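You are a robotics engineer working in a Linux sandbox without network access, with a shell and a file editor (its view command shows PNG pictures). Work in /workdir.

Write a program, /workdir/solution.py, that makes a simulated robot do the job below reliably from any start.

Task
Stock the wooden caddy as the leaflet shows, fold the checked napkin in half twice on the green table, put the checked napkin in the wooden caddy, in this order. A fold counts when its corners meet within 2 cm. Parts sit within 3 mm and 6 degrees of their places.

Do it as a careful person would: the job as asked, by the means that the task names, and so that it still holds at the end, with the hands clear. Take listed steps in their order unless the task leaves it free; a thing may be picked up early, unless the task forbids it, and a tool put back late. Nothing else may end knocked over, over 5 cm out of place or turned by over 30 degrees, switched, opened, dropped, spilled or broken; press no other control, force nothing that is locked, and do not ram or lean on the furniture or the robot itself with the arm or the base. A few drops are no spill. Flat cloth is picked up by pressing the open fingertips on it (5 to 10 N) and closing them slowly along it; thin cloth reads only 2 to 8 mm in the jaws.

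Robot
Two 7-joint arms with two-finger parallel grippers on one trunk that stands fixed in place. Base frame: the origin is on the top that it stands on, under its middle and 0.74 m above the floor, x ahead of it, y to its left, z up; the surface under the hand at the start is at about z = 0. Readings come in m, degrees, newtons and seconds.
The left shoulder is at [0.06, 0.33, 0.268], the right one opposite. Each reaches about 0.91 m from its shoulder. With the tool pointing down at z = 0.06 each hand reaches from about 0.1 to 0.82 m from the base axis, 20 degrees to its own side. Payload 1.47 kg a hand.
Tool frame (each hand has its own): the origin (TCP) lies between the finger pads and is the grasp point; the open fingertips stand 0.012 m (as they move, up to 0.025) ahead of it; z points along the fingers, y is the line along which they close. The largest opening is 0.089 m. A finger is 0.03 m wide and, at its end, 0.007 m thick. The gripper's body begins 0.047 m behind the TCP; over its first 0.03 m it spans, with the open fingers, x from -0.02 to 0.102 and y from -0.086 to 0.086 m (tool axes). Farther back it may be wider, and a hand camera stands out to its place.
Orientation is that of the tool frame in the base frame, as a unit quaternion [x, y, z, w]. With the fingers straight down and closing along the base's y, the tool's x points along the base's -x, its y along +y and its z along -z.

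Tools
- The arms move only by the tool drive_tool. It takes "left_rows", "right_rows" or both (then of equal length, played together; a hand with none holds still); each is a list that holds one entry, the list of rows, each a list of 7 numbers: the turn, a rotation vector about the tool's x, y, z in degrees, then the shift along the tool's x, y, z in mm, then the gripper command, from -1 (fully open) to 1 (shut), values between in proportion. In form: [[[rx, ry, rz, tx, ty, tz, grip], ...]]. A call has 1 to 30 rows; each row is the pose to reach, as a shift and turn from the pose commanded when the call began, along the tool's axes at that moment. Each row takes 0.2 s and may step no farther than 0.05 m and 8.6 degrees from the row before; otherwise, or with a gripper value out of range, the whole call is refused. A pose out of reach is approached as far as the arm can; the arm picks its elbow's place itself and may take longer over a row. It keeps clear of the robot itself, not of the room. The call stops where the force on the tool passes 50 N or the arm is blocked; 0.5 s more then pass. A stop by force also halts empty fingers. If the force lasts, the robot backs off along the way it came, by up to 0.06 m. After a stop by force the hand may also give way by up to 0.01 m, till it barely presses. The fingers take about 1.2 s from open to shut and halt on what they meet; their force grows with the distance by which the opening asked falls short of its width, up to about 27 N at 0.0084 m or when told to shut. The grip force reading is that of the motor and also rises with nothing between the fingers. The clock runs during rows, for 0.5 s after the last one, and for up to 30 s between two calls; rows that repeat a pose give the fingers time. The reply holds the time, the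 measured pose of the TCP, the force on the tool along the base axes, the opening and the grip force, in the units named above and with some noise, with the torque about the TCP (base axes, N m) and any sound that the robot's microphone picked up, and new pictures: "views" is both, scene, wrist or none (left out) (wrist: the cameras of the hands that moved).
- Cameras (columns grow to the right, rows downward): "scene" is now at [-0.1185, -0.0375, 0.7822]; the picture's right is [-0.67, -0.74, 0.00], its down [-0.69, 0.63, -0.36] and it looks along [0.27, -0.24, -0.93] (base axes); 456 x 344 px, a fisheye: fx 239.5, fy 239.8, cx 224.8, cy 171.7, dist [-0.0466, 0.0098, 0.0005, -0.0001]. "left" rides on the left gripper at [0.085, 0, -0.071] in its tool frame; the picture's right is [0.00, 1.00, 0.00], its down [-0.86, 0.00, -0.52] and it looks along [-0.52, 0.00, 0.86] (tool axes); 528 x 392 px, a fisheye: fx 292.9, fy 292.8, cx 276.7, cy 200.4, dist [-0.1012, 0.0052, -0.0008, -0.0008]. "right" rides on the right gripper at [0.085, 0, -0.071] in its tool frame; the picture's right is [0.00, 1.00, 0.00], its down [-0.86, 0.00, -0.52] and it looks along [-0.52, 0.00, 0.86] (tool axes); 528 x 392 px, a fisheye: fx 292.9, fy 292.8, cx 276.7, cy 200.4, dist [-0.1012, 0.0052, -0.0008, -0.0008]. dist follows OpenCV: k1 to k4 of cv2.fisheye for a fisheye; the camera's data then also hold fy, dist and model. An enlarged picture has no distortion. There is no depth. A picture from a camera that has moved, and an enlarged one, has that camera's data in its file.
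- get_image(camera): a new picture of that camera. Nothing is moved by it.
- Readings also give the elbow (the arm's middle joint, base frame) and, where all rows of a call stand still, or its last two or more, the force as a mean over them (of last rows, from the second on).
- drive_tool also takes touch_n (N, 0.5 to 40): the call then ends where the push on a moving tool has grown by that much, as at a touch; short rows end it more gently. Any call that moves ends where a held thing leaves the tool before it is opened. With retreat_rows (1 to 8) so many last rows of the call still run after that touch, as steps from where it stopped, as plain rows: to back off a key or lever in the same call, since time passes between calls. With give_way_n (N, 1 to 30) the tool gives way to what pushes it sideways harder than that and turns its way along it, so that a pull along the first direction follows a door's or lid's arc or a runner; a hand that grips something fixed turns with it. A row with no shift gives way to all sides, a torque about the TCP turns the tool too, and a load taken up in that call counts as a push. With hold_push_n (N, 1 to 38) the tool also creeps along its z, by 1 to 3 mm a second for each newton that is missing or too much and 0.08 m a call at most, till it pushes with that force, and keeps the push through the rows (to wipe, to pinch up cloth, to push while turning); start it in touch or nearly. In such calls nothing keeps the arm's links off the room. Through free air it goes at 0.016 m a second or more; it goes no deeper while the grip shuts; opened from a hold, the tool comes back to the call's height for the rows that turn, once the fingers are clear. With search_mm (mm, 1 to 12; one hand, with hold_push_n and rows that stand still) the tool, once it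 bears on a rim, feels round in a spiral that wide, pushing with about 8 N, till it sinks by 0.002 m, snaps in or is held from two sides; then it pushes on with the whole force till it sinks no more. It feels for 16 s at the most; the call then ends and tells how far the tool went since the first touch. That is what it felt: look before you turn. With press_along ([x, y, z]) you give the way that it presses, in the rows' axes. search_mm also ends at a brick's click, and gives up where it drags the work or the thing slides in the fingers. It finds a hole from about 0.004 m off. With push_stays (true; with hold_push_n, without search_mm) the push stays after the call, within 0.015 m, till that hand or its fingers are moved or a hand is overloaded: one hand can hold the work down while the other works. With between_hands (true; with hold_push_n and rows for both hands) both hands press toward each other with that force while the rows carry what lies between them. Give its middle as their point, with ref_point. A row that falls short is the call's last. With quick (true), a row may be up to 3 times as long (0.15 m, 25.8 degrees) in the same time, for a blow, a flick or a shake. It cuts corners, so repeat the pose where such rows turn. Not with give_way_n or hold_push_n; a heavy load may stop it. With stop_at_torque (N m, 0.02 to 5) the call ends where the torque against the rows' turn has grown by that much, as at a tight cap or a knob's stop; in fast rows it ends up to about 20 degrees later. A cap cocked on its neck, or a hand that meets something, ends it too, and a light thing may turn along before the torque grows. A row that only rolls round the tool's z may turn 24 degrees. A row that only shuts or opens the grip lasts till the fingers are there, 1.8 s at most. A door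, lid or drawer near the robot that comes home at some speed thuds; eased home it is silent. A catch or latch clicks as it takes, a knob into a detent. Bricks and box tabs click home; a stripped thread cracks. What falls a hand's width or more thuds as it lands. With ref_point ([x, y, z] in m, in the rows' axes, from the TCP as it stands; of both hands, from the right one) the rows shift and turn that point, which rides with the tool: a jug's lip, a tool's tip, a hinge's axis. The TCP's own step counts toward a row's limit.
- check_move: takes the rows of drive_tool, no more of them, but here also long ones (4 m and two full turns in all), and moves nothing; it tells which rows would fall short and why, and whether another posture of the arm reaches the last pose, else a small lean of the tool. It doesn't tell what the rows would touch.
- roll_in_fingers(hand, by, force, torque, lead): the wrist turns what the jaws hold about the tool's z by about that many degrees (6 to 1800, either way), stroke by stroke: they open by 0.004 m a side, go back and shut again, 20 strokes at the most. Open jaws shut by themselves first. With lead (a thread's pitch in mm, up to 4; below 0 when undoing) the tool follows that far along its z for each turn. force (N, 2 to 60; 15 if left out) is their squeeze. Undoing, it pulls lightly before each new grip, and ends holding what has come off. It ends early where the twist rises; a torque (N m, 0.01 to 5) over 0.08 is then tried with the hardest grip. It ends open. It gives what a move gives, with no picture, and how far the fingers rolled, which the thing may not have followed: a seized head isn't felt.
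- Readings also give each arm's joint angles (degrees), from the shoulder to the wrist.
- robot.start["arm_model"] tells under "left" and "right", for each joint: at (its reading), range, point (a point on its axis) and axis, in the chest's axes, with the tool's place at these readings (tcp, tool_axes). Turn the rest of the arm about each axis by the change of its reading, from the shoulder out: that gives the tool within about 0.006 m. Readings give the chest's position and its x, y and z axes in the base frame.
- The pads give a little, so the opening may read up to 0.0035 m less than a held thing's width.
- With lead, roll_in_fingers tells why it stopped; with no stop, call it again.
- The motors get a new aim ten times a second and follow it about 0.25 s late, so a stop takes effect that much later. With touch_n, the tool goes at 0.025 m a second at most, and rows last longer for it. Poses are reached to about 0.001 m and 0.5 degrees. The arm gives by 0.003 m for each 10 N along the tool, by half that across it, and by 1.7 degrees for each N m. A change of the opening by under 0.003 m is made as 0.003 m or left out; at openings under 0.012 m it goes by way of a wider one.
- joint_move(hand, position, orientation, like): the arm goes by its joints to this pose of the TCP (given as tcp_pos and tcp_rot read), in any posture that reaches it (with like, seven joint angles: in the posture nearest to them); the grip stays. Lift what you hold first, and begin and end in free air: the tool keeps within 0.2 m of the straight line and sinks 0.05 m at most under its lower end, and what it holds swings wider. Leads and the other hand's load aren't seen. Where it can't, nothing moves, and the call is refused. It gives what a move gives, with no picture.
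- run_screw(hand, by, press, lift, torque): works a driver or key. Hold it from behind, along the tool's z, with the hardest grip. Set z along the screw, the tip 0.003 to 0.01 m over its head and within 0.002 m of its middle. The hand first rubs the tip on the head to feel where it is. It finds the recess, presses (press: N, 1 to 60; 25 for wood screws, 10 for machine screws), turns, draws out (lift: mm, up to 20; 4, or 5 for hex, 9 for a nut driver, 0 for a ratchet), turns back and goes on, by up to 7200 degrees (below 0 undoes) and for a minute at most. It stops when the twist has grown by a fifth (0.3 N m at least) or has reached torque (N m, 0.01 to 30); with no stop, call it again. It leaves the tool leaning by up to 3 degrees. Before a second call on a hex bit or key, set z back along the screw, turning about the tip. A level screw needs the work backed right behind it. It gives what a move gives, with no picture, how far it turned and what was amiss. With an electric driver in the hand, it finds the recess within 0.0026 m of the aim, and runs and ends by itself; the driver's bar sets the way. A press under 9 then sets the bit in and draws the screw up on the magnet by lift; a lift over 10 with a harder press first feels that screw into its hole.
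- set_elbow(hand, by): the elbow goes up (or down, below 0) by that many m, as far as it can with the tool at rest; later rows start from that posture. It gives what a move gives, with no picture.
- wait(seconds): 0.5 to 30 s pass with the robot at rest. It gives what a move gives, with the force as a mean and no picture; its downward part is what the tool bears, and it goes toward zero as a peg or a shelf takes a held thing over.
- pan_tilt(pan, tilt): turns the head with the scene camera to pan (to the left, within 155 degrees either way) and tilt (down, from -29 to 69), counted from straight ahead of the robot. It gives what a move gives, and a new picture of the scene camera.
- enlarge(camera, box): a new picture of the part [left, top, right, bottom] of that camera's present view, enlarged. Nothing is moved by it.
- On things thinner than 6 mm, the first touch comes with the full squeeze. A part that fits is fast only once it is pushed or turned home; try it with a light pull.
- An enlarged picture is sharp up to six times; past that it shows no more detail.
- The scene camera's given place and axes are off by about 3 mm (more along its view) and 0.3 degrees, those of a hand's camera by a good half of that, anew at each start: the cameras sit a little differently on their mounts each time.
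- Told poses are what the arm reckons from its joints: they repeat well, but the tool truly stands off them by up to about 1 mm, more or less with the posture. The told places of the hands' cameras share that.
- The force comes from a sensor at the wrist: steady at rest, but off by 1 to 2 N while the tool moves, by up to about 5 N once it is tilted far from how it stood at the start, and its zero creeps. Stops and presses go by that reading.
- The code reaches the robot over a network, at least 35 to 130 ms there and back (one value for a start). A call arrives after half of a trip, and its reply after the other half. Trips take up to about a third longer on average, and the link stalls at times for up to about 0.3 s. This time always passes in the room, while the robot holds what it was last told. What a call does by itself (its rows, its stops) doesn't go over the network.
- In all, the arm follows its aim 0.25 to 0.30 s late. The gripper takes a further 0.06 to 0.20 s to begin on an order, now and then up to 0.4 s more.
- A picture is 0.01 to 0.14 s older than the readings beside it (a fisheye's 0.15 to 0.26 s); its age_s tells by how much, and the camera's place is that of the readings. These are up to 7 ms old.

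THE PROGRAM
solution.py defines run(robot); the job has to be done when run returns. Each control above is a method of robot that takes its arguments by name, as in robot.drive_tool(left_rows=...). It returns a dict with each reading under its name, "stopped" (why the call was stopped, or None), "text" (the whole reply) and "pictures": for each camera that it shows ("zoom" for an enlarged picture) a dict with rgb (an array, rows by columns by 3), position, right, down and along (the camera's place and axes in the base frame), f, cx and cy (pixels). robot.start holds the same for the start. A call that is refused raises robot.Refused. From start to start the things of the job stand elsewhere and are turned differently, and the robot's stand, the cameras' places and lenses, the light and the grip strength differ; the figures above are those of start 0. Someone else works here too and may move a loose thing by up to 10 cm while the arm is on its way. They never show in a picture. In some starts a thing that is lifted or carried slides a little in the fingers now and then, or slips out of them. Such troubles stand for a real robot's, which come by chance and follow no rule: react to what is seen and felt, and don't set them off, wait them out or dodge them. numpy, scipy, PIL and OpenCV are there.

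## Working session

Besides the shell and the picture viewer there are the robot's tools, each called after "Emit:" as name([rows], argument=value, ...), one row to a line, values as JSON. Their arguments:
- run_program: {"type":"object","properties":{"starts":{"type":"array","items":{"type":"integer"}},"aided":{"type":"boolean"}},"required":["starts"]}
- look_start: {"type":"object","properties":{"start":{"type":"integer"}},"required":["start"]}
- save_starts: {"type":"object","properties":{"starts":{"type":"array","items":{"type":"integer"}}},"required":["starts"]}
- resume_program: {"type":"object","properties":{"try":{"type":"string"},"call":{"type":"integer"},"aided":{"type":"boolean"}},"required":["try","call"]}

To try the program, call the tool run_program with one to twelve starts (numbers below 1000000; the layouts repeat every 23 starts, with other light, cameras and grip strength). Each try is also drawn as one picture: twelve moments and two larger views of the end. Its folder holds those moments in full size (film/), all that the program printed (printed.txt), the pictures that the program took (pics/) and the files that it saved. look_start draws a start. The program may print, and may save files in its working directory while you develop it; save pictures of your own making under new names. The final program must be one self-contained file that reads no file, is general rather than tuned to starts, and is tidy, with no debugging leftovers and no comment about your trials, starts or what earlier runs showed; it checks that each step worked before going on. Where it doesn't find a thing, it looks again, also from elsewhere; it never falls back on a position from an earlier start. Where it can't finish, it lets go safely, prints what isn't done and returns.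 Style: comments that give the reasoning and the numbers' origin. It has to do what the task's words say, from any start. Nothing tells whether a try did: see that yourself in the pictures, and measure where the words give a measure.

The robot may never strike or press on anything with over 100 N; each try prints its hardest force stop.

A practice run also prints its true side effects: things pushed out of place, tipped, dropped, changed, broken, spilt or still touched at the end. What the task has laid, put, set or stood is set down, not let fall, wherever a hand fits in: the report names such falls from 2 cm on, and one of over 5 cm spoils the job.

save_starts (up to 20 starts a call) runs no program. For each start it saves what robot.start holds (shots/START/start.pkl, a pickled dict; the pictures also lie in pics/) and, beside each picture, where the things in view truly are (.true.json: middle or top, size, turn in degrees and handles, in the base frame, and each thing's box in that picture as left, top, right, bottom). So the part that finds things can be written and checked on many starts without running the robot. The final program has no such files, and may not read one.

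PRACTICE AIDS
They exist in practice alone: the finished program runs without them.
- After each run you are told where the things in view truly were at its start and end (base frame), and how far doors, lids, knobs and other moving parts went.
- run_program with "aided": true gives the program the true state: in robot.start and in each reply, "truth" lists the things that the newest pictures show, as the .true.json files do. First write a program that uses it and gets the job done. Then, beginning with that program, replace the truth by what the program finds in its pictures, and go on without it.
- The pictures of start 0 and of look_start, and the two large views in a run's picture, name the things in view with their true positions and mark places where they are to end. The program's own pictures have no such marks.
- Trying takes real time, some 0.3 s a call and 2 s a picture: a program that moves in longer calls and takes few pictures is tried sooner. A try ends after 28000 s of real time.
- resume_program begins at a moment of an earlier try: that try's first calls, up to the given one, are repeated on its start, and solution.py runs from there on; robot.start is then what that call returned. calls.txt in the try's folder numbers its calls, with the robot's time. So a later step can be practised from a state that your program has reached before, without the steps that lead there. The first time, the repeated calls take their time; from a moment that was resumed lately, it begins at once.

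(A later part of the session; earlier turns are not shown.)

```bash
cd /workdir && ls && wc -l src/*.py && cat src/50_stock.py
```

```text
build.sh
dev
mk.sh
mkp.sh
pics
runs
shots
solution.py
sp.sh
src
start0
tmp
   10 src/00_head.py
  175 src/10_base.py
  108 src/20_view.py
  112 src/30_caddy.py
  158 src/40_bottles.py
  293 src/50_stock.py
  148 src/60_cloth.py
   92 src/70_hands.py
  465 src/80_fold.py
   23 src/90_run.py
 1584 total


class Workplace:
    """What the steps share: the arms, the cameras and where the caddy was last seen."""

    # Out of the head camera's way and over free table, clear of the leaflet's height (0.265 m) on the right.
    PARK = {"left": np.array([0.36, 0.30, 0.24]), "right": np.array([0.42, -0.36, 0.34])}
    HEAD_POSES = [(0, 69), (-50, 60), (50, 60), (-100, 60), (100, 60)]      # the first covers both arms' reach

    def __init__(self, robot):
        self.rig = Rig(robot)
        self.mount = {hand: np.zeros(6) for hand in HANDS}
        self.caddy = None

    def look(self, hand):
        return View(self.rig.call("get_image", camera=hand)["pictures"][hand]).remount(self.mount[hand])

    def look_with_head(self, pan, tilt):
        self.rig.call("pan_tilt", pan=pan, tilt=tilt)
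        self.rig.call("wait", seconds=0.5)                  # pictures lag, and the head has to be at rest
        return View(self.rig.call("get_image", camera="scene")["pictures"]["scene"])

    def unfold_arms(self):
        """From any posture into the elbow-up one. A joint move may sag by 5 cm, so it starts high."""
        self.rig.move({hand: [(at(self.rig.pos(hand), 0.38), self.rig.rot(hand))] for hand in HANDS})
        for hand in HANDS:
            self.rig.swing(hand, at(self.PARK[hand], 0.38), way(180))

    def park(self):
        """Up till the fingertips clear the bottles, then by the joints, since the wrists may have to unwind."""
        rig = self.rig
        rig.move({hand: [(at(rig.pos(hand), max(0.22, rig.pos(hand)[2])), rig.rot(hand))] for hand in HANDS})
        if apart(rig.pos("left"), rig.pos("right")) < 0.3:  # too near each other to turn
            first = min(HANDS, key=lambda hand: apart(rig.pos(hand), self.PARK[hand]))
            rig.go(first, self.PARK[first])
        for hand in HANDS:
            rig.swing(hand, self.PARK[hand], way(150))

    def find_caddy(self, first=0):
        """Finds the caddy by its empty holes, to about a centimetre."""
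        roughly = self.caddy and self.caddy.along
        reach = Grid([0.35, 0, BLOCK_TOP], (0.55, 0.8), 0.002)
        views = chain(map(self.look, HANDS[::-1] if self.caddy else ()),
                      (self.look_with_head(*pose) for pose in self.HEAD_POSES), map(self.look, HANDS))
        for view in views:
            caddy = search_caddy(view, reach, first, roughly)
            if caddy:
                self.caddy = caddy
                return
        raise Trouble("I can't find the caddy's holes")


class Stocker:
    """Puts the seven things in their holes with the hand on the caddy's side."""

    GRIP = 0.056           # TCP above the foot: the gripper's body then clears the 0.101 m tall neighbours
    HOVER = 0.16           # open fingertips pass over the bottles
    CARRY = 0.205          # a held bottle passes over them even after sliding by 4 cm
    SURVEY = 0.28

    def __init__(self, place):
        self.place, self.rig = place, place.rig
        self.hand = "right" if place.caddy.middle[1] < 0 else "left"
        self.standing = {}                                  # kind: foot, of those not yet stocked

    @property
    def facing(self):
        """The camera then stands over the empty holes, and the fingers close across the row.

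        Gripped square to the row, the bottles creep round by 5.6 degrees; turned so far, the hand keeps them true."""
        return way(heading(-self.place.caddy.along) + 5.6)

    def view_from(self, pos, facing=None, **options):
        self.rig.go(self.hand, pos, down(self.facing if facing is None else facing), rest=2, **options)
        return self.place.look(self.hand)

    def calibrate(self):
        """The holes leave 1 mm of play, less than the hand camera's error; so that is measured first."""
        place = self.place
        for _ in range(3):
            spot, sightings = at(place.caddy.middle, 0.22), []
            for facing in (-self.facing, self.facing):
                self.rig.swing(self.hand, at(spot, 0.28), facing)
                view = self.view_from(spot, facing)
                sightings.append((view, measure_holes(view, place.caddy)))
            if all(len(centres) >= 3 for _, centres in sightings):
                place.mount[self.hand] = fit_mount(sightings, place.caddy)
                place.caddy = place.caddy.fitted({**sightings[0][1], **sightings[1][1]})
                return
            self.rig.go(self.hand, place.PARK[self.hand])
            place.find_caddy()
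        raise Trouble("I can't see the caddy's holes from close by")

    def survey(self, kind, attempt):
        """Looks from above for all that is still to stock, around the caddy until `kind` shows."""
        caddy = self.place.caddy
        todo = LEAFLET[LEAFLET.index(kind):]
        spots = [caddy.tray + far * caddy.along + side * caddy.front
                 for far in (-0.2, -0.1, 0.05, 0.2) for side in (-0.04, 0.08)]
        for spot in np.roll(spots, -attempt, 0):
            if 0.25 < apart(spot, SHOULDER[self.hand]) < 0.7:
                self.rig.go(self.hand, at(self.rig.pos(self.hand), self.SURVEY))
                view = self.view_from(at(spot, self.SURVEY))
                found = search_bottles(view, todo, spot, 0.24)
                self.standing = {each: foot for each, (foot, rating) in found.items() if rating > 0.25}
                if kind not in self.standing:
                    rating, middle, _ = search_lying(view, kind, spot, 0.2)
                    note('lies', '%.2f' % rating)  # DEV
                    if rating > 0.25:
                        self.stand_up(kind, middle)
                if kind in self.standing:
                    return

    def grip_facing(self, kind):
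        """A turn of the hand at which the open fingers, 5 cm to each side with their links, have room."""
        foot = self.standing[kind]
        others = np.array([at(p - foot) for each, p in self.standing.items() if each is not kind] + [[1, 1, 0]])

        def room(facing):
            return np.hypot(others @ facing, np.maximum(np.abs(others @ left_of(facing)) - 0.045, 0)).min()

        facings = [way(heading(self.facing) + turn) for turn in (0, 20, -20, 40, -40, 60, -60, 80, -80, 100, -100)]
        return max((f for f in facings if abs(self.rig.wrist_angle(self.hand, foot, f)) < 165),
                   key=lambda facing: min(room(facing), 0.025))

    def locate(self, kind):
        """Ends with the open hand over the thing, just seen there; returns its foot."""
        for attempt in range(8):
            if kind not in self.standing:
                self.survey(kind, attempt)
                if kind not in self.standing:
                    break
            guess, facing = self.standing[kind], self.grip_facing(kind)
            over = at(guess, self.HOVER)
            views = [self.view_from(over + ahead * facing, facing, opening=0.055) for ahead in (0.06, 0)]
            foot, rating = search_bottles(views[1], [kind], guess, 0.04)[kind]
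            if rating < 0.28:
                del self.standing[kind]
                self.stand_up(kind, guess)
                continue
            self.standing[kind] = foot = snap_bottle(views, kind, foot)
            if apart(foot, guess) < 0.012:                  # else it has been moved, maybe between the views
                return foot
        raise Trouble(f"I can't find the {kind.name} standing anywhere")

    def holds(self):
        """Body or, after a slide, shoulder."""
        return 0.014 < self.rig.width(self.hand) < 0.034

    def pick(self, kind):
        rig, hand = self.rig, self.hand
        foot = self.locate(kind)
        rig.go(hand, at(foot, self.HOVER - 0.02))
        rig.go(hand, foot + self.GRIP * UP, touch_n=6)
        if rig.pos(hand)[2] < foot[2] + self.GRIP + 0.004:  # nothing was in the fingers' way
            return self.lift()
        self.withdraw()
        return False

    def lift(self):
        """Shuts the fingers and goes up; tells whether the thing has come along."""
        rig, hand = self.rig, self.hand
        rig.stay(hand, opening=0)
        if self.holds() and not rig.go(hand, at(rig.pos(hand), self.CARRY)) and self.holds():
            return True
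        self.withdraw()
        return False

    def set_down(self, spot, rot):
        """Lowers what the hand holds till it touches, and lets go."""
        rig, hand = self.rig, self.hand
        rig.move({hand: [(at(spot, z), rot) for z in (self.CARRY, 0.11)]})
        rig.go(hand, at(spot, 0.02), touch_n=4)
        self.withdraw()

    def pick_lying(self, spot, facing, tilt=0):
        """Feels for the surface that the thing lies on, and grips just above that."""
        rig, hand = self.rig, self.hand
        rig.swing(hand, at(spot, self.CARRY), facing)
        rig.move({hand: [(at(spot, z), lean(down(facing), facing, tilt)) for z in (self.CARRY, 0.09)]}, opening=0.048)
        rig.go(hand, at(spot, 0.015), touch_n=4)
        rig.shift([hand], 0.004 * UP)
        return self.lift()

    def in_the_way(self, spot, facing):
        """Those that stand under the gripper's body when it reaches down to a lying one."""
        return [kind for kind, foot in self.standing.items()
                if -0.12 < (foot - spot) @ facing < 0.04 and abs((foot - spot) @ left_of(facing)) < 0.1]

    def set_aside(self, kind):
        """Stands it at the far end of the tray, in rows as wide apart as the fingers need."""
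        caddy = self.place.caddy
        spots = [caddy.tray - far * caddy.along + side * caddy.front
                 for far, side in ((0.11, 0), (0.11, 0.08), (0.11, -0.08), (0.055, 0.04), (0.055, -0.04))]
        if self.pick(kind):
            del self.standing[kind]
            spot = max(spots, key=lambda spot: min([apart(spot, foot) for foot in self.standing.values()] + [0.05]))
            self.set_down(spot, down(self.facing))
            self.standing[kind] = spot

    def stand_up(self, kind, around):
        """If it has fallen over near there, lays it in the tray, where there is room to turn it upright."""
        rig, hand, caddy = self.rig, self.hand, self.place.caddy
        bench = caddy.tray + 0.06 * caddy.along + 0.05 * caddy.front
        for _ in range(12):
            rig.swing(hand, at(around, self.CARRY), self.facing)
            view = self.view_from(at(around, self.CARRY) + 0.05 * self.facing)
            guess, (rating, around, axis) = around, search_lying(view, kind, around, 0.12)
            note('lying', kind, rating, around, axis)  # DEV
            if rating < 0.3:
                return
            if apart(around, guess) > 0.02:                 # seen aslant, it may as well be a standing one
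                continue
            if apart(around, bench) < 0.03 and axis @ caddy.front < -0.9:
                # Half of the quarter turn goes to each side, and the high grip keeps the camera off the floor.
                if self.pick_lying(around + 0.022 * axis, axis, 45):
                    spot = bench - 0.09 * caddy.front
                    self.set_down(spot, lean(down(axis), -axis, 45))
                    rig.go(hand, at(spot, self.CARRY), down(axis))
                    self.standing[kind] = spot + 0.013 * axis
                    return
                continue
            sign = min((1, -1), key=lambda sign: (abs(rig.wrist_angle(hand, around, sign * axis)) > 165,
                                                  len(self.in_the_way(around, sign * axis))))
            blocking = self.in_the_way(around, sign * axis)
            if blocking:
                self.set_aside(blocking[0])
            elif self.pick_lying(around, sign * axis):
                around = bench
                rig.swing(hand, at(bench, self.CARRY), -sign * caddy.front)
                self.set_down(bench, down(-sign * caddy.front))
        raise Trouble(f"the {kind.name} has fallen over, and I can't stand it up")

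    def withdraw(self):
        self.rig.stay(self.hand, opening=0.048)
        self.rig.go(self.hand, at(self.rig.pos(self.hand), max(self.HOVER, self.rig.pos(self.hand)[2])))

    def insert(self, kind, number):
        """Sets the held thing down on the floor of its hole; False if it left the hand on the way."""
        place, rig, hand = self.place, self.rig, self.hand
        for _ in range(6):
            rig.go(hand, at(rig.pos(hand), self.CARRY))
            view = self.view_from(at(place.caddy.hole(number), self.CARRY))
            if not self.holds():
                return False
            centres = measure_holes(view, place.caddy, number)
            if number not in centres:
                rig.go(hand, at(place.caddy.middle, self.SURVEY), rest=2)
                place.find_caddy(number)
                continue
            place.caddy = place.caddy.fitted(centres)
            foot = held_foot(view, kind, rig.pos(hand), rig.rot(hand))
            rot = down(self.facing)
            seat = at(place.caddy.hole(number), HOLE_FLOOR) - rot.apply(foot)
            # The second, short move takes out what the first leaves over.
            rig.go(hand, at(seat, 0.14), rot)
            rig.go(hand, at(seat, 0.135), rot)
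            rig.go(hand, seat - 0.007 * UP, rot, touch_n=5)
            halfway = seat[2] + (BLOCK_TOP - HOLE_FLOOR) / 2
            if self.holds() and rig.pos(hand)[2] > halfway:             # it stands on the rim
                rig.stay(hand, 3, hold_push_n=5, search_mm=4)
            if self.holds() and rig.pos(hand)[2] < halfway:
                return True
        raise Trouble(f"the {kind.name} won't go into its hole")

    def stands_in_hole(self, kind, number):
        """From above, its top hides the hole's wooden floor, and the caddy is still where it was."""
        caddy = self.place.caddy
        hole = caddy.hole(number)
        view = self.view_from(at(hole, self.CARRY) + 0.05 * self.facing)
        top = view.sample(at(hole, HOLE_FLOOR + kind.profile[-1, 0]) + level_shifts(0.004, 5))
        block = view.sample(hole + lattice(span(caddy.front, 0.018, 2), span(caddy.along, 0.015, 2)))
        note('stands', woodness(top).mean(), woodness(block).mean(), len(measure_holes(view, caddy, number + 1)))  # DEV
        return woodness(top).mean() < 0.3 < woodness(block).mean() and (
            number == HOLES - 1 or number + 1 in measure_holes(view, caddy, number + 1))

    def stock(self, kind, number):
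        for _ in range(6):
            if self.pick(kind):
                seated = self.insert(kind, number)
                self.withdraw()
                del self.standing[kind]
                if seated and self.stands_in_hole(kind, number):
                    return
        raise Trouble(f"I can't get the {kind.name} into its hole")

    def put_down(self):
        """Stands a thing that is still in the hand on the tray's floor."""
        if self.holds() and self.rig.opening[self.hand] == 0:
            self.rig.go(self.hand, at(self.rig.pos(self.hand), self.CARRY))
            self.set_down(self.place.caddy.tray, down(self.facing))
        else:
            self.withdraw()
```

```bash
cd /workdir && cat src/40_bottles.py && cat build.sh mk.sh mkp.sh && ls dev
```

```text
# ---------------------------------------------------------------------------
# The bottles and shakers
# ---------------------------------------------------------------------------
RADIUS = 0.015
BODY_MIDDLE = 0.032    # of the cylindrical part, from the foot
BOARD_TOP = 0.008
BODY_SPOTS = 15        # spots at which a body's tone is read: five heights by three sides
# Profiles as (height, radius), measured in a side view.
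BOTTLE = 0.001 * np.array([(1.5, 14.6), (10, 15), (20, 15), (30, 15), (40, 15), (50, 15), (61, 15), (65, 14.2),
                           (71, 11.4), (77.5, 8.8), (85, 8.8), (92.7, 8.8)])
SHAKER = 0.001 * np.array([(1.5, 14.6), (10, 15), (20, 15), (30, 15), (40, 15), (50, 15), (61, 15), (65, 13.7),
                           (71, 13.5), (75, 11.4), (78, 7.5)])


class Kind:
    """One of the things to stock, with its tone and by how much light and gloss change its colour."""

    def __init__(self, name, profile, tone, spread):
        self.name, self.profile, self.tone = name, profile, np.array(tone)
        self.spread = np.array([spread, spread, 0.55])

    def likeness(self, tones, parts=3):
        """0 to 1; with parts=2 brightness is left out."""
        return np.nan_to_num(np.exp(-np.sum(((tones - self.tone) / self.spread)[..., :parts] ** 2, -1)))


# The leaflet's steps, which fill the holes from left to right as the caddy's labels say too.
LEAFLET = [Kind("salt", SHAKER, (0.09, 0.06, 0.3), 0.12), Kind("pepper", SHAKER, (0.08, 0.11, -0.95), 0.16),
           Kind("hot sauce", BOTTLE, (0.9, -0.02, 0.0), 0.35), Kind("mild sauce", BOTTLE, (-0.26, -0.35, -0.3), 0.25),
           Kind("smoky sauce", BOTTLE, (0.59, -0.4, 0.27), 0.25), Kind("ranch", BOTTLE, (-0.17, 0.39, -0.15), 0.22),
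           Kind("lime juice", BOTTLE, (0.18, -0.85, 0.1), 0.4)]


def silhouette(view, profile, foot, axis=UP):
    """Points of a bottle's outline with their normals, and spots on its near side, then on its top."""
    eye = view.eye - foot
    height = eye @ axis
    far = np.linalg.norm(eye - height * axis) + 1e-9
    near = unit(eye - height * axis + 1e-9 * view.axes[0])
    side = np.cross(axis, near)
    # Candidates lie on the profile's circles, among them where the sight grazes the body.
    graze = np.arccos(min(RADIUS / far, 0.9))
    turn = np.r_[np.linspace(-graze, graze, 9)[:-1], np.linspace(graze, 2 * np.pi - graze, 11)[:-1]]
    radial = np.tile(np.outer(np.cos(turn), near) + np.outer(np.sin(turn), side), (len(profile), 1))
    levels, radii = np.repeat(profile, len(turn), 0).T
    points = radii[:, None] * radial + levels[:, None] * axis
    # One is on the outline if the line of sight through it cuts none of the circles.
    rays = points - eye
    cuts = eye + rays[:, None] * ((profile[:, 0] - height) / (levels[:, None] - height + 1e-9))[..., None]
    off_axis = np.linalg.norm(cuts - profile[:, :1] * axis, axis=-1)
    normals = across(view, foot + points, np.cross(axis, radial))
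    normals *= np.sign(np.sum(normals * radial, 1))[:, None]
    clear = off_axis > profile[:, 1] - 0.0002
    keep = clear.all(1)
    if profile is SHAKER:                   # the seam under the steel top is its plainest line
        keep |= (levels == SHAKER[7, 0]) & clear[:, 8:].all(1)
    body = lattice(np.linspace(0.008, 0.056, 5)[:, None] * axis,
                   [RADIUS * (np.cos(a) * near + np.sin(a) * side) for a in (-0.6, 0, 0.6)])
    top = lattice([profile[-1, 0] * axis], span(near, 0.007, 5), span(side, 0.007, 5))
    return foot + points[keep], normals[keep], foot + np.r_[body, top]


def step_size(step):
    """0 to 1 for a step in tone; shading changes brightness more readily than colour."""
    return np.tanh(np.linalg.norm(step * [1, 1, 0.6], axis=-1) / 0.25)


def rate(view, kinds, points, normals, body):
    """For poses on the leading axes: how well an outline of each kind's colour stands out there."""
    inside, outside = (view.sample(points + side * 0.003 * normals) for side in (-1, 1))
    edges = np.nan_to_num(step_size(inside - outside)).mean(-1)
    shown = view.sample(body)
    tone = np.median(shown[..., :BODY_SPOTS, :], -2)
    # The shakers have little colour to go by, but their steel tops glint.
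    glint = np.clip(np.nan_to_num(shown[..., BODY_SPOTS:, 2]).max(-1) / 0.7, 0.4, 1)
    return np.stack([edges * np.sqrt(kind.likeness(tone)) * kind.likeness(inside, 2).mean(-1)
                     * (glint if kind.profile is SHAKER else 1) for kind in kinds])


def search_bottles(view, kinds, around, reach):
    """The best place {kind: (foot, rating)} for each kind, standing within reach of a point.

    The outline depends only on the distance from under the camera, so it is made once a ring."""
    below, places, ratings = at(view.eye, BOARD_TOP), [], []
    for far in np.arange(max(0.005, apart(around, below) - reach), apart(around, below) + reach, 0.003):
        turns = Rot.from_euler("z", np.arange(0, 2 * np.pi, 0.003 / far)).as_matrix()
        turns = turns[np.linalg.norm((below + turns[:, :, 0] * far - around)[:, :2], axis=1) < reach]
        rating = np.zeros((len(kinds), len(turns)))
        for profile in (BOTTLE, SHAKER):
            alike = [i for i, kind in enumerate(kinds) if kind.profile is profile]
            if alike and len(turns):
                points, normals, body = silhouette(view, profile, below + [far, 0, 0])
                points, normals, body = (part @ turns.transpose(0, 2, 1)
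                                         for part in (points - below, normals, body - below))
                rating[alike] = rate(view, [kinds[i] for i in alike], below + points, normals, below + body)
        places.append(below + turns[:, :, 0] * far)
        ratings.append(rating)
    places, ratings = np.concatenate(places), np.concatenate(ratings, 1)
    return {kind: (places[np.argmax(rating)], rating.max()) for kind, rating in zip(kinds, ratings)}


def search_lying(view, kind, around, reach):
    """The best (rating, middle of the body, way from foot to top) for one that lies on its side near a point."""
    levels, radii = (kind.profile - [BODY_MIDDLE, 0]).T[..., None]

    def best(middles, turns):
        middles = middles[kind.likeness(view.sample(middles + 0.01 * UP), 2) > 0.1]
        fits = [(0, around, None)]
        for axis in map(way, turns if len(middles) else []):
            side = left_of(axis)
            points = np.r_[levels * axis + radii * side, levels * axis - radii * side,
                           span(side, 0.01, 4) - BODY_MIDDLE * axis, span(side, 0.004, 2) + levels[-1] * axis]
            normals = np.repeat([side, -side, -axis, axis], [len(levels), len(levels), 4, 2], 0)
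            body = 0.01 * UP + np.r_[lattice(span(axis, 0.024, 5), span(side, 0.008, 3)),
                                     lattice([0.036 * axis], span(axis, 0.005, 5), span(side, 0.008, 9))]
            ratings = rate(view, [kind], middles[:, None] + points, normals, middles[:, None] + body)[0]
            fits.append((ratings.max(), middles[np.argmax(ratings)], axis))
        return max(fits, key=lambda fit: fit[0])

    rating, middle, axis = best(at(around, 0.02) + level_shifts(reach, int(reach / 0.002)), range(0, 360, 8))
    return best(middle + level_shifts(0.004, 9), heading(axis) + np.arange(-8, 9, 2)) if rating else (0, around, None)


def snap_bottle(views, kind, foot):
    """Lays a standing bottle's outline on the edges in views from above and aslant; returns its foot.

    The two directions together tell the height, which is that of one of the surfaces it can stand on."""
    fits = []
    for height, odds in ((0.0, 1.0), (BOARD_TOP, 1.15), (BLOCK_TOP, 1.0)):    # in doubt it is still on the board
        spot = at(foot, height)
        for reach in (0.007, 0.0012):
            parts = []
            for view in views:
                points, normals, _ = silhouette(view, kind.profile, spot)
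                parts.append((edge_profiles(view, points, normals, 1.5 * reach, step_size), normals))
            shift, strength = best_shift(parts, level_shifts(reach, 17))
            spot = spot + shift
        fits.append((odds * strength, spot))
    return max(fits, key=lambda fit: fit[0])[1]


def held_foot(view, kind, tcp, rot):
    """Where the held bottle's foot is, in tool axes. A bottle that slides goes down and may lean sideways."""
    sideways, fingers = rot.apply([[0, 1, 0], [0, 0, 1]])
    fits = []
    for depth in np.arange(0.048, 0.1, 0.001):
        points, normals, _ = silhouette(view, kind.profile, tcp + depth * fingers, -fingers)
        level = depth - (points - tcp) @ fingers
        # The foot and the top show; between them the fingers hide the outline.
        foot, top = level < 0.015, (level > 0.063) & (np.abs(normals @ fingers) > 0.3)
        (shift, foot_score), (_, top_score) = (
            best_shift([(edge_profiles(view, points[part], normals[part], 0.004, step_size), normals[part])],
                       span(sideways, 0.003, 13)) for part in (foot, top))
        colour = kind.likeness(view.sample(points[foot] + shift - 0.004 * normals[foot])).mean()
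        fits.append((foot_score * np.sqrt(colour) + top_score, shift @ sideways, depth))
    return np.array([0, *max(fits)[1:]])
#!/bin/bash
cd /workdir; cat src/*.py | grep -v '# DEV$' > solution.py; python3 -c "import solution"; grep -n "note(\|stage(\|TUNE\|T('" solution.py; awk 'length>125{print "long",NR,length}' solution.py; wc solution.py
#!/bin/bash
cd /workdir; cat src/*.py dev/aid.py dev/log.py dev/$1.py > solution.py; python3 -c "import solution"
#!/bin/bash
cd /workdir; cat src/*.py dev/aid.py dev/log.py dev/$1.py > solution.py; echo "PARAM=$2" >> solution.py; python3 -c "import solution"
aid.py
e1.py
e10.py
e11.py
e12.py
e13.py
e14.py
e15.py
e16.py
e17.py
e18.py
e19.py
e2.py
e20.py
e21.py
e22.py
e23.py
e24.py
e25.py
e26.py
e27.py
e28.py
e29.py
e3.py
e30.py
e4.py
e5.py
e6.py
e7.py
e8.py
e9.py
full.py
lib0.py
log.py
mid_70_hands.txt
mid_80_fold.txt
old70.txt
old70b.txt
old_70_fold.txt
res.py
x.py
```

```bash
cd /workdir && cat src/00_head.py src/10_base.py src/90_run.py; cat dev/log.py dev/aid.py dev/full.py
```

```text
"""Stocks the caddy, folds the napkin in half twice and lays it in the caddy's tray.

Everything is found in pictures, by laying its known shape on them: the caddy by its row of holes,
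each bottle by its outline and colour, the napkin's corners by their pattern of checks.

The napkin starts in a heap. Two hands take the ends of one hem and let it hang flat. A fold is made by
trailing the lower half onto the table, measuring its corners, and bringing the held ones onto them.

Lengths are in metres, angles in degrees, forces in newtons; points are in the base frame.
"""
from contextlib import suppress
from itertools import chain

import cv2
import numpy as np
from scipy.optimize import least_squares
from scipy.spatial.transform import Rotation as Rot

# ---------------------------------------------------------------------------
# The robot (figures from its data sheet unless said otherwise)
# ---------------------------------------------------------------------------
HANDS = ("left", "right")
SIDE = {"left": 1, "right": -1}
SHOULDER = {"left": np.array([0.06, 0.33, 0.0]), "right": np.array([0.06, -0.33, 0.0])}
MAST = np.zeros(3)     # it carries the head
UP = np.array([0.0, 0.0, 1.0])
FULL_OPEN = 0.089
TIP = 0.025            # nearly shut fingertips stand this far ahead of the TCP
ROW_TURN = 7.5         # degrees a row, under the limit of 8.6


class Trouble(Exception):
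    """A step can't be finished; the text says what is wrong."""


def unit(v):
    v = np.asarray(v, float)
    return v / np.linalg.norm(v, axis=-1, keepdims=True)


def at(p, z=0.0):
    """The point p, set to the height z."""
    return np.array([p[0], p[1], z], float)


def way(degrees):
    """Level unit vector with that heading."""
    return np.array([np.cos(np.radians(degrees)), np.sin(np.radians(degrees)), 0.0])


def heading(v):
    return np.degrees(np.arctan2(v[1], v[0]))


def wrap(degrees):
    return (degrees + 180) % 360 - 180


def left_of(v):
    return np.cross(UP, v)


def apart(p, q):
    """Level distance."""
    return float(np.hypot(p[0] - q[0], p[1] - q[1]))


def down(facing):
    """Fingers straight down; the hand's camera stands behind them and looks along `facing`."""
    return Rot.from_euler("z", heading(facing), degrees=True) * Rot.from_euler("y", 180, degrees=True)


def lean(rot, toward, degrees):
    """That orientation with the hand's body leaning toward a level direction."""
    return Rot.from_rotvec(left_of(unit(toward)) * np.radians(degrees)) * rot


def by_tip(point, rot):
    """Pose of the TCP that puts the fingertips at that point."""
    return np.asarray(point, float) - rot.apply([0, 0, TIP]), rot


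class Rig:
    """Moves the arms through poses given in the base frame and keeps the newest readings."""

    def __init__(self, robot):
        self.robot = robot
        self.read = dict(robot.start)
        self.opening = {hand: FULL_OPEN for hand in HANDS}     # as last commanded

    def call(self, tool, **arguments):
        try:
            reply = getattr(self.robot, tool)(**arguments)
        except self.robot.Refused as refusal:
            raise Trouble(f"the robot refuses a {tool}: {refusal}")
        self.read.update(reply)
        return reply

    def pos(self, hand):
        return np.array(self.read[hand + "_tcp_pos"])

    def rot(self, hand):
        return Rot.from_quat(self.read[hand + "_tcp_rot"])

    def tip(self, hand):
        return self.pos(hand) + self.rot(hand).apply([0, 0, TIP])

    def facing(self, hand):
        return unit(at(self.rot(hand).apply([-1, 0, 0])))

    def width(self, hand):
        return self.read[hand + "_gripper_width"]

    def force(self, hand):
        return np.array(self.read[hand + "_force"])

    def torque(self, hand):
        return np.array(self.read[hand + "_wrist_torque"])

    def play(self, paths, **options):
        """Runs rows of (position, orientation, opening) per hand; returns why it stopped, or None.

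        Rows count from the commanded pose. Taking the measured pose for it makes
        each call take out the following error that the one before left."""
        count = max(map(len, paths.values()))
        base = {hand: (self.pos(hand), self.rot(hand)) for hand in paths}
        for first in range(0, count, 30):
            if any(np.linalg.norm(self.pos(hand) - base[hand][0]) > 0.01 for hand in paths):
                return "a hand doesn't reach its place"     # a row out of reach has ended the call before
            rows = {}
            for hand, path in paths.items():
                part = (path + path[-1:] * (count - len(path)))[first:first + 30]
                origin, back = base[hand][0], base[hand][1].inv()
                rows[hand + "_rows"] = [[np.r_[(back * rot).as_rotvec(degrees=True), 1000 * back.apply(pos - origin),
                                               1 - 2 * opening / FULL_OPEN].tolist() for pos, rot, opening in part]]
                base[hand], self.opening[hand] = part[-1][:2], part[-1][2]
            stopped = self.call("drive_tool", views="none", **rows, **options)["stopped"]
            if stopped:
                return stopped
        return None

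    def move(self, routes, step=0.04, opening=None, rest=0, **options):
        """Takes the hands in step along straight lines through their lists of (position, orientation)."""
        paths = {hand: [] for hand in routes}
        now = {hand: (self.pos(hand), self.rot(hand)) for hand in routes}
        for goals in zip(*routes.values()):
            legs = {hand: (pos - now[hand][0], (now[hand][1].inv() * rot).as_rotvec())
                    for hand, (pos, rot) in zip(routes, goals)}
            count = max(int(max(np.linalg.norm(shift) / step, np.degrees(np.linalg.norm(turn)) / ROW_TURN)) + 1
                        for shift, turn in legs.values())
            for hand, (shift, turn) in legs.items():
                paths[hand] += [(now[hand][0] + shift * part, now[hand][1] * Rot.from_rotvec(turn * part),
                                 self.opening[hand] if opening is None else opening)
                                for part in np.arange(1, count + 1) / count]
            now = dict(zip(routes, goals))
        return self.play({hand: path + path[-1:] * rest for hand, path in paths.items()}, **options)

    def go(self, hand, pos, rot=None, **options):
        return self.move({hand: [(pos, self.rot(hand) if rot is None else rot)]}, **options)

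    def shift(self, hands, by, **options):
        return self.move({hand: [(self.pos(hand) + by, self.rot(hand))] for hand in hands}, **options)

    def stay(self, hand, rows=1, opening=None, **options):
        opening = self.opening[hand] if opening is None else opening
        return self.play({hand: [(self.pos(hand), self.rot(hand), opening)] * rows}, **options)

    @staticmethod
    def wrist_angle(hand, pos, facing):
        """The last joint's angle with the tool down and the elbow straight above the arm's line."""
        return wrap(SIDE[hand] * (heading(facing) - heading(pos - SHOULDER[hand]) - 180))

    def swing(self, hand, pos, facing, aside=0):
        """A move by the joints into the elbow-up posture, which unwinds the wrist if need be.

        Straight moves let the elbow drift, at last into a joint's end. `aside` turns it outward, in degrees."""
        like = [aside - SIDE[hand] * heading(pos - SHOULDER[hand]), 10, -aside, 110, 0, 60,
                self.wrist_angle(hand, pos, facing)]
        return self.call("joint_move", hand=hand, position=pos.tolist(), like=[float(a) for a in like],
                         orientation=down(facing).as_quat().tolist())["stopped"]

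    def raise_elbows(self):
        """Undoes that drift with the tools at rest, as when they hold cloth."""
        for hand in HANDS:
            self.call("set_elbow", hand=hand, by=0.1)


def run(robot):
    place, worker = Workplace(robot), None
    todo = [f"stocking the {kind.name}" for kind in LEAFLET] + ["folding the napkin", "putting the napkin in the caddy"]
    try:
        place.unfold_arms()
        place.find_caddy()
        worker = Stocker(place)
        worker.calibrate()
        for number, kind in enumerate(LEAFLET):
            worker.stock(kind, number)
            todo.pop(0)
        worker = Folder(place)
        packet = worker.fold()
        todo.pop(0)
        worker.stow(packet)
        print("Done: the caddy is stocked, and the napkin lies in it, folded twice.")
    except Trouble as trouble:
        print(f"I have to stop: {trouble}. Not done: {', '.join(todo)}.")
        if worker:
            with suppress(Trouble):
                worker.put_down()
import pickle,traceback
import time; T0=time.time(); ELB=[]; LOG=[]; TR={}; RIG=[]; OUT=[]; TEXT=[]
_call=Rig.call
def call(s,tool,**kw):
    RIG[:]=[s]
    r=_call(s,tool,**kw); TR.update(things(r))
    TEXT.append((tool,{k:v for k,v in kw.items() if 'rows' not in k},[len(v[0]) for k,v in kw.items() if k.endswith('_rows')],r['text'],{h:(mm(s.pos(h)),s.read[h+'_joint angles'],s.width(h)) for h in HANDS}))
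    for c,p in (r.get('pictures') or {}).items(): LOG.append((c,p,things(r),{h:(s.pos(h),s.rot(h).as_quat()) for h in HANDS}))
    if 'leant' in r['text']: say(f'LEANT@{len(TEXT)}')
    if 'short by' in r['text']: say(f'short@{len(TEXT)}')
    if tool=='drive_tool' and 'hold_push_n' not in kw and min(np.linalg.norm(s.force(h)) for h in HANDS)>4.5: say(f'TOUCH@{len(TEXT)}')
    ELB.append((toab(r.get('right_elbow',[0,0,0]))[1],len(TEXT)))
    if 'search_mm' in kw: say('search')
    elif r.get('stopped') and 'touch_n' not in kw: say('STOP',r['stopped'][:70])
    return r
Rig.call=call
def say(*a): OUT.append(' '.join(map(str,a)))
def own(): return np.array(TR['checked napkin']['own_corners'])
def i3(v): return ','.join('%.0f'%x for x in v)
def err(p):
    if 'checked napkin' not in TR: return i3(mm(p)[:2])
    return p
def near(p):
    C=own(); k=np.argmin(np.linalg.norm(C-p,axis=1)); return f'{k}:{i3(mm(p-C[k])[:2])}'
def note(tag,*v):
    NOTES.append((tag,[vars(x) if hasattr(x,'__dict__') else x for x in v],len(LOG)))
    aided='checked napkin' in TR
    if tag=='pinch': say(f'{v[0][0]}w{v[1]*1000:.1f}[{i3(np.array(v[2])[::2]*1000)}:{v[3]*1000:.1f}]')
    elif tag=='width': say(f'D{v[0]*1000:.0f}')
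    elif tag=='corner': say(f'c{v[0][0]}({v[2]:.2f} {v[4]:.2f})')
    elif tag=='end': say(f'e{v[0][0]}({near(v[1]) if aided and v[0]=="right" else ""} {v[2]:.2f} {i3(v[3][:2])})')
    elif tag=='free': say(f'f({near(v[1]) if aided else ""} {v[2]:.2f} {i3(v[4][:2])})')
    elif tag=='top': say(f't({near(v[1]) if aided else ""} {v[2]:.2f} g{i3(mm(v[3])[:2])})')
    elif tag=='halves': say('H',i3(np.ravel(v[0])*1000))
    elif tag=='patch': say(f'P({i3(v[0].size*1000)} {v[0].filled:.2f})')
    elif tag=='mid': say('mid',i3(mm(v[1]-own()[2:].mean(0))[:2]) if aided else '')
    elif tag=='wood': say(f'W({i3(v[0].size*1000)})')
    elif tag=='lying':
        t=TR.get(NAMES[LEAFLET.index(v[0])]); say(f"\n L {v[0].name} {v[1]:.2f} {i3(mm(v[2])[:2])}", '' if v[3] is None else '%.0f'%heading(v[3]), f"true {i3(mm(t['centre']))} y{t['yaw']} t{t['tilt']}" if t else '')
    elif tag in ('corners','stands'): pass
    else: say(tag,*v)
def stage(tag):
    if 'checked napkin' not in TR: return
    RIG[0].call('get_image',camera='scene'); C=own(); NOTES.append((tag,C,len(LOG)))
    g=max(np.linalg.norm(C[i]-C[j]) for i in range(4) for j in range(i))
    if tag=='laid' and C[:,2].max()>0.05 and np.linalg.norm(C[0]-C[3])>0.1: return
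    if tag in ('pinched2','hung','laid2','over2'): say(f'\n {tag}',i3(mm(C[3]-C[0])),i3(mm(C[2]-C[1])),'J%.0f'%RIG[0].read['right_joint angles'][6],'|')
    elif tag in ('clasped','lifted'): say(tag[0].upper(),i3([1000*(C[k]-RIG[0].tip('right'))@UA for k in (3,0,2,1)]))
    elif g>0.1: say(f'\n {tag}@{len(TEXT)} {i3(mm(C[3]-C[0])[:2])} {i3(mm(C[2]-C[1])[:2])} |')
    else: say(f'\n {tag}@{len(TEXT)} '+' '.join(i3(mm(C[k]-C[1])[:2]) for k in (2,3,0))+f' M{1000*g:.0f} |')
def finish():
    print(*OUT,'elb%.0f@%d'%(1000*min(ELB)[0],min(ELB)[1]),'real',round(time.time()-T0)); pickle.dump((LOG,NOTES),open('log.pkl','wb')); pickle.dump(TEXT,open('text.pkl','wb'))
def resumed(robot):
    w=Workplace(robot); w.rig.call('wait',seconds=0.5); w.rig.call('get_image',camera='scene'); LOG.clear()
    for h in HANDS: w.rig.opening[h]=0 if w.rig.width(h)<0.011 else w.rig.width(h)
    w.caddy=Caddy(ab(-0.5196,0.038),UA)
    return w,Folder(w)
def jaws(rig,hs=HANDS,r=75):
    for h in hs: rig.call('enlarge',camera=h,box=[277-r,235-r,277+r,235+r])

def ab(a,b,z=0.0): return np.array([(b-a)*0.70711,(a+b)*0.70711,z])
def toab(p): p=np.array(p); return np.stack([(p[...,1]-p[...,0])*0.70711,(p[...,0]+p[...,1])*0.70711],-1)
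UA=ab(1,0); UB=ab(0,1)
NAMES=['white shaker','black shaker','red sauce bottle','green sauce bottle','orange sauce bottle','ranch bottle','lime juice bottle']
def things(r):
    t=r.get('truth'); t=t.get('things',[]) if isinstance(t,dict) else t or []
    return {x['name']:x for x in t if 'centre' in x or 'own_corners' in x}
def mm(p): p=np.array(p); return np.round(1000*np.r_[toab(p),p[2:]],1).tolist()
NOTES=[]
def note(tag,*v): NOTES.append((tag,v))
TUNE={}
def T(k,d): return TUNE.get(k,d)
def stage(tag): pass
_run=run
def run(robot):
    try: _run(robot)
    except Exception: say(traceback.format_exc()[-600:])
    finish()
```

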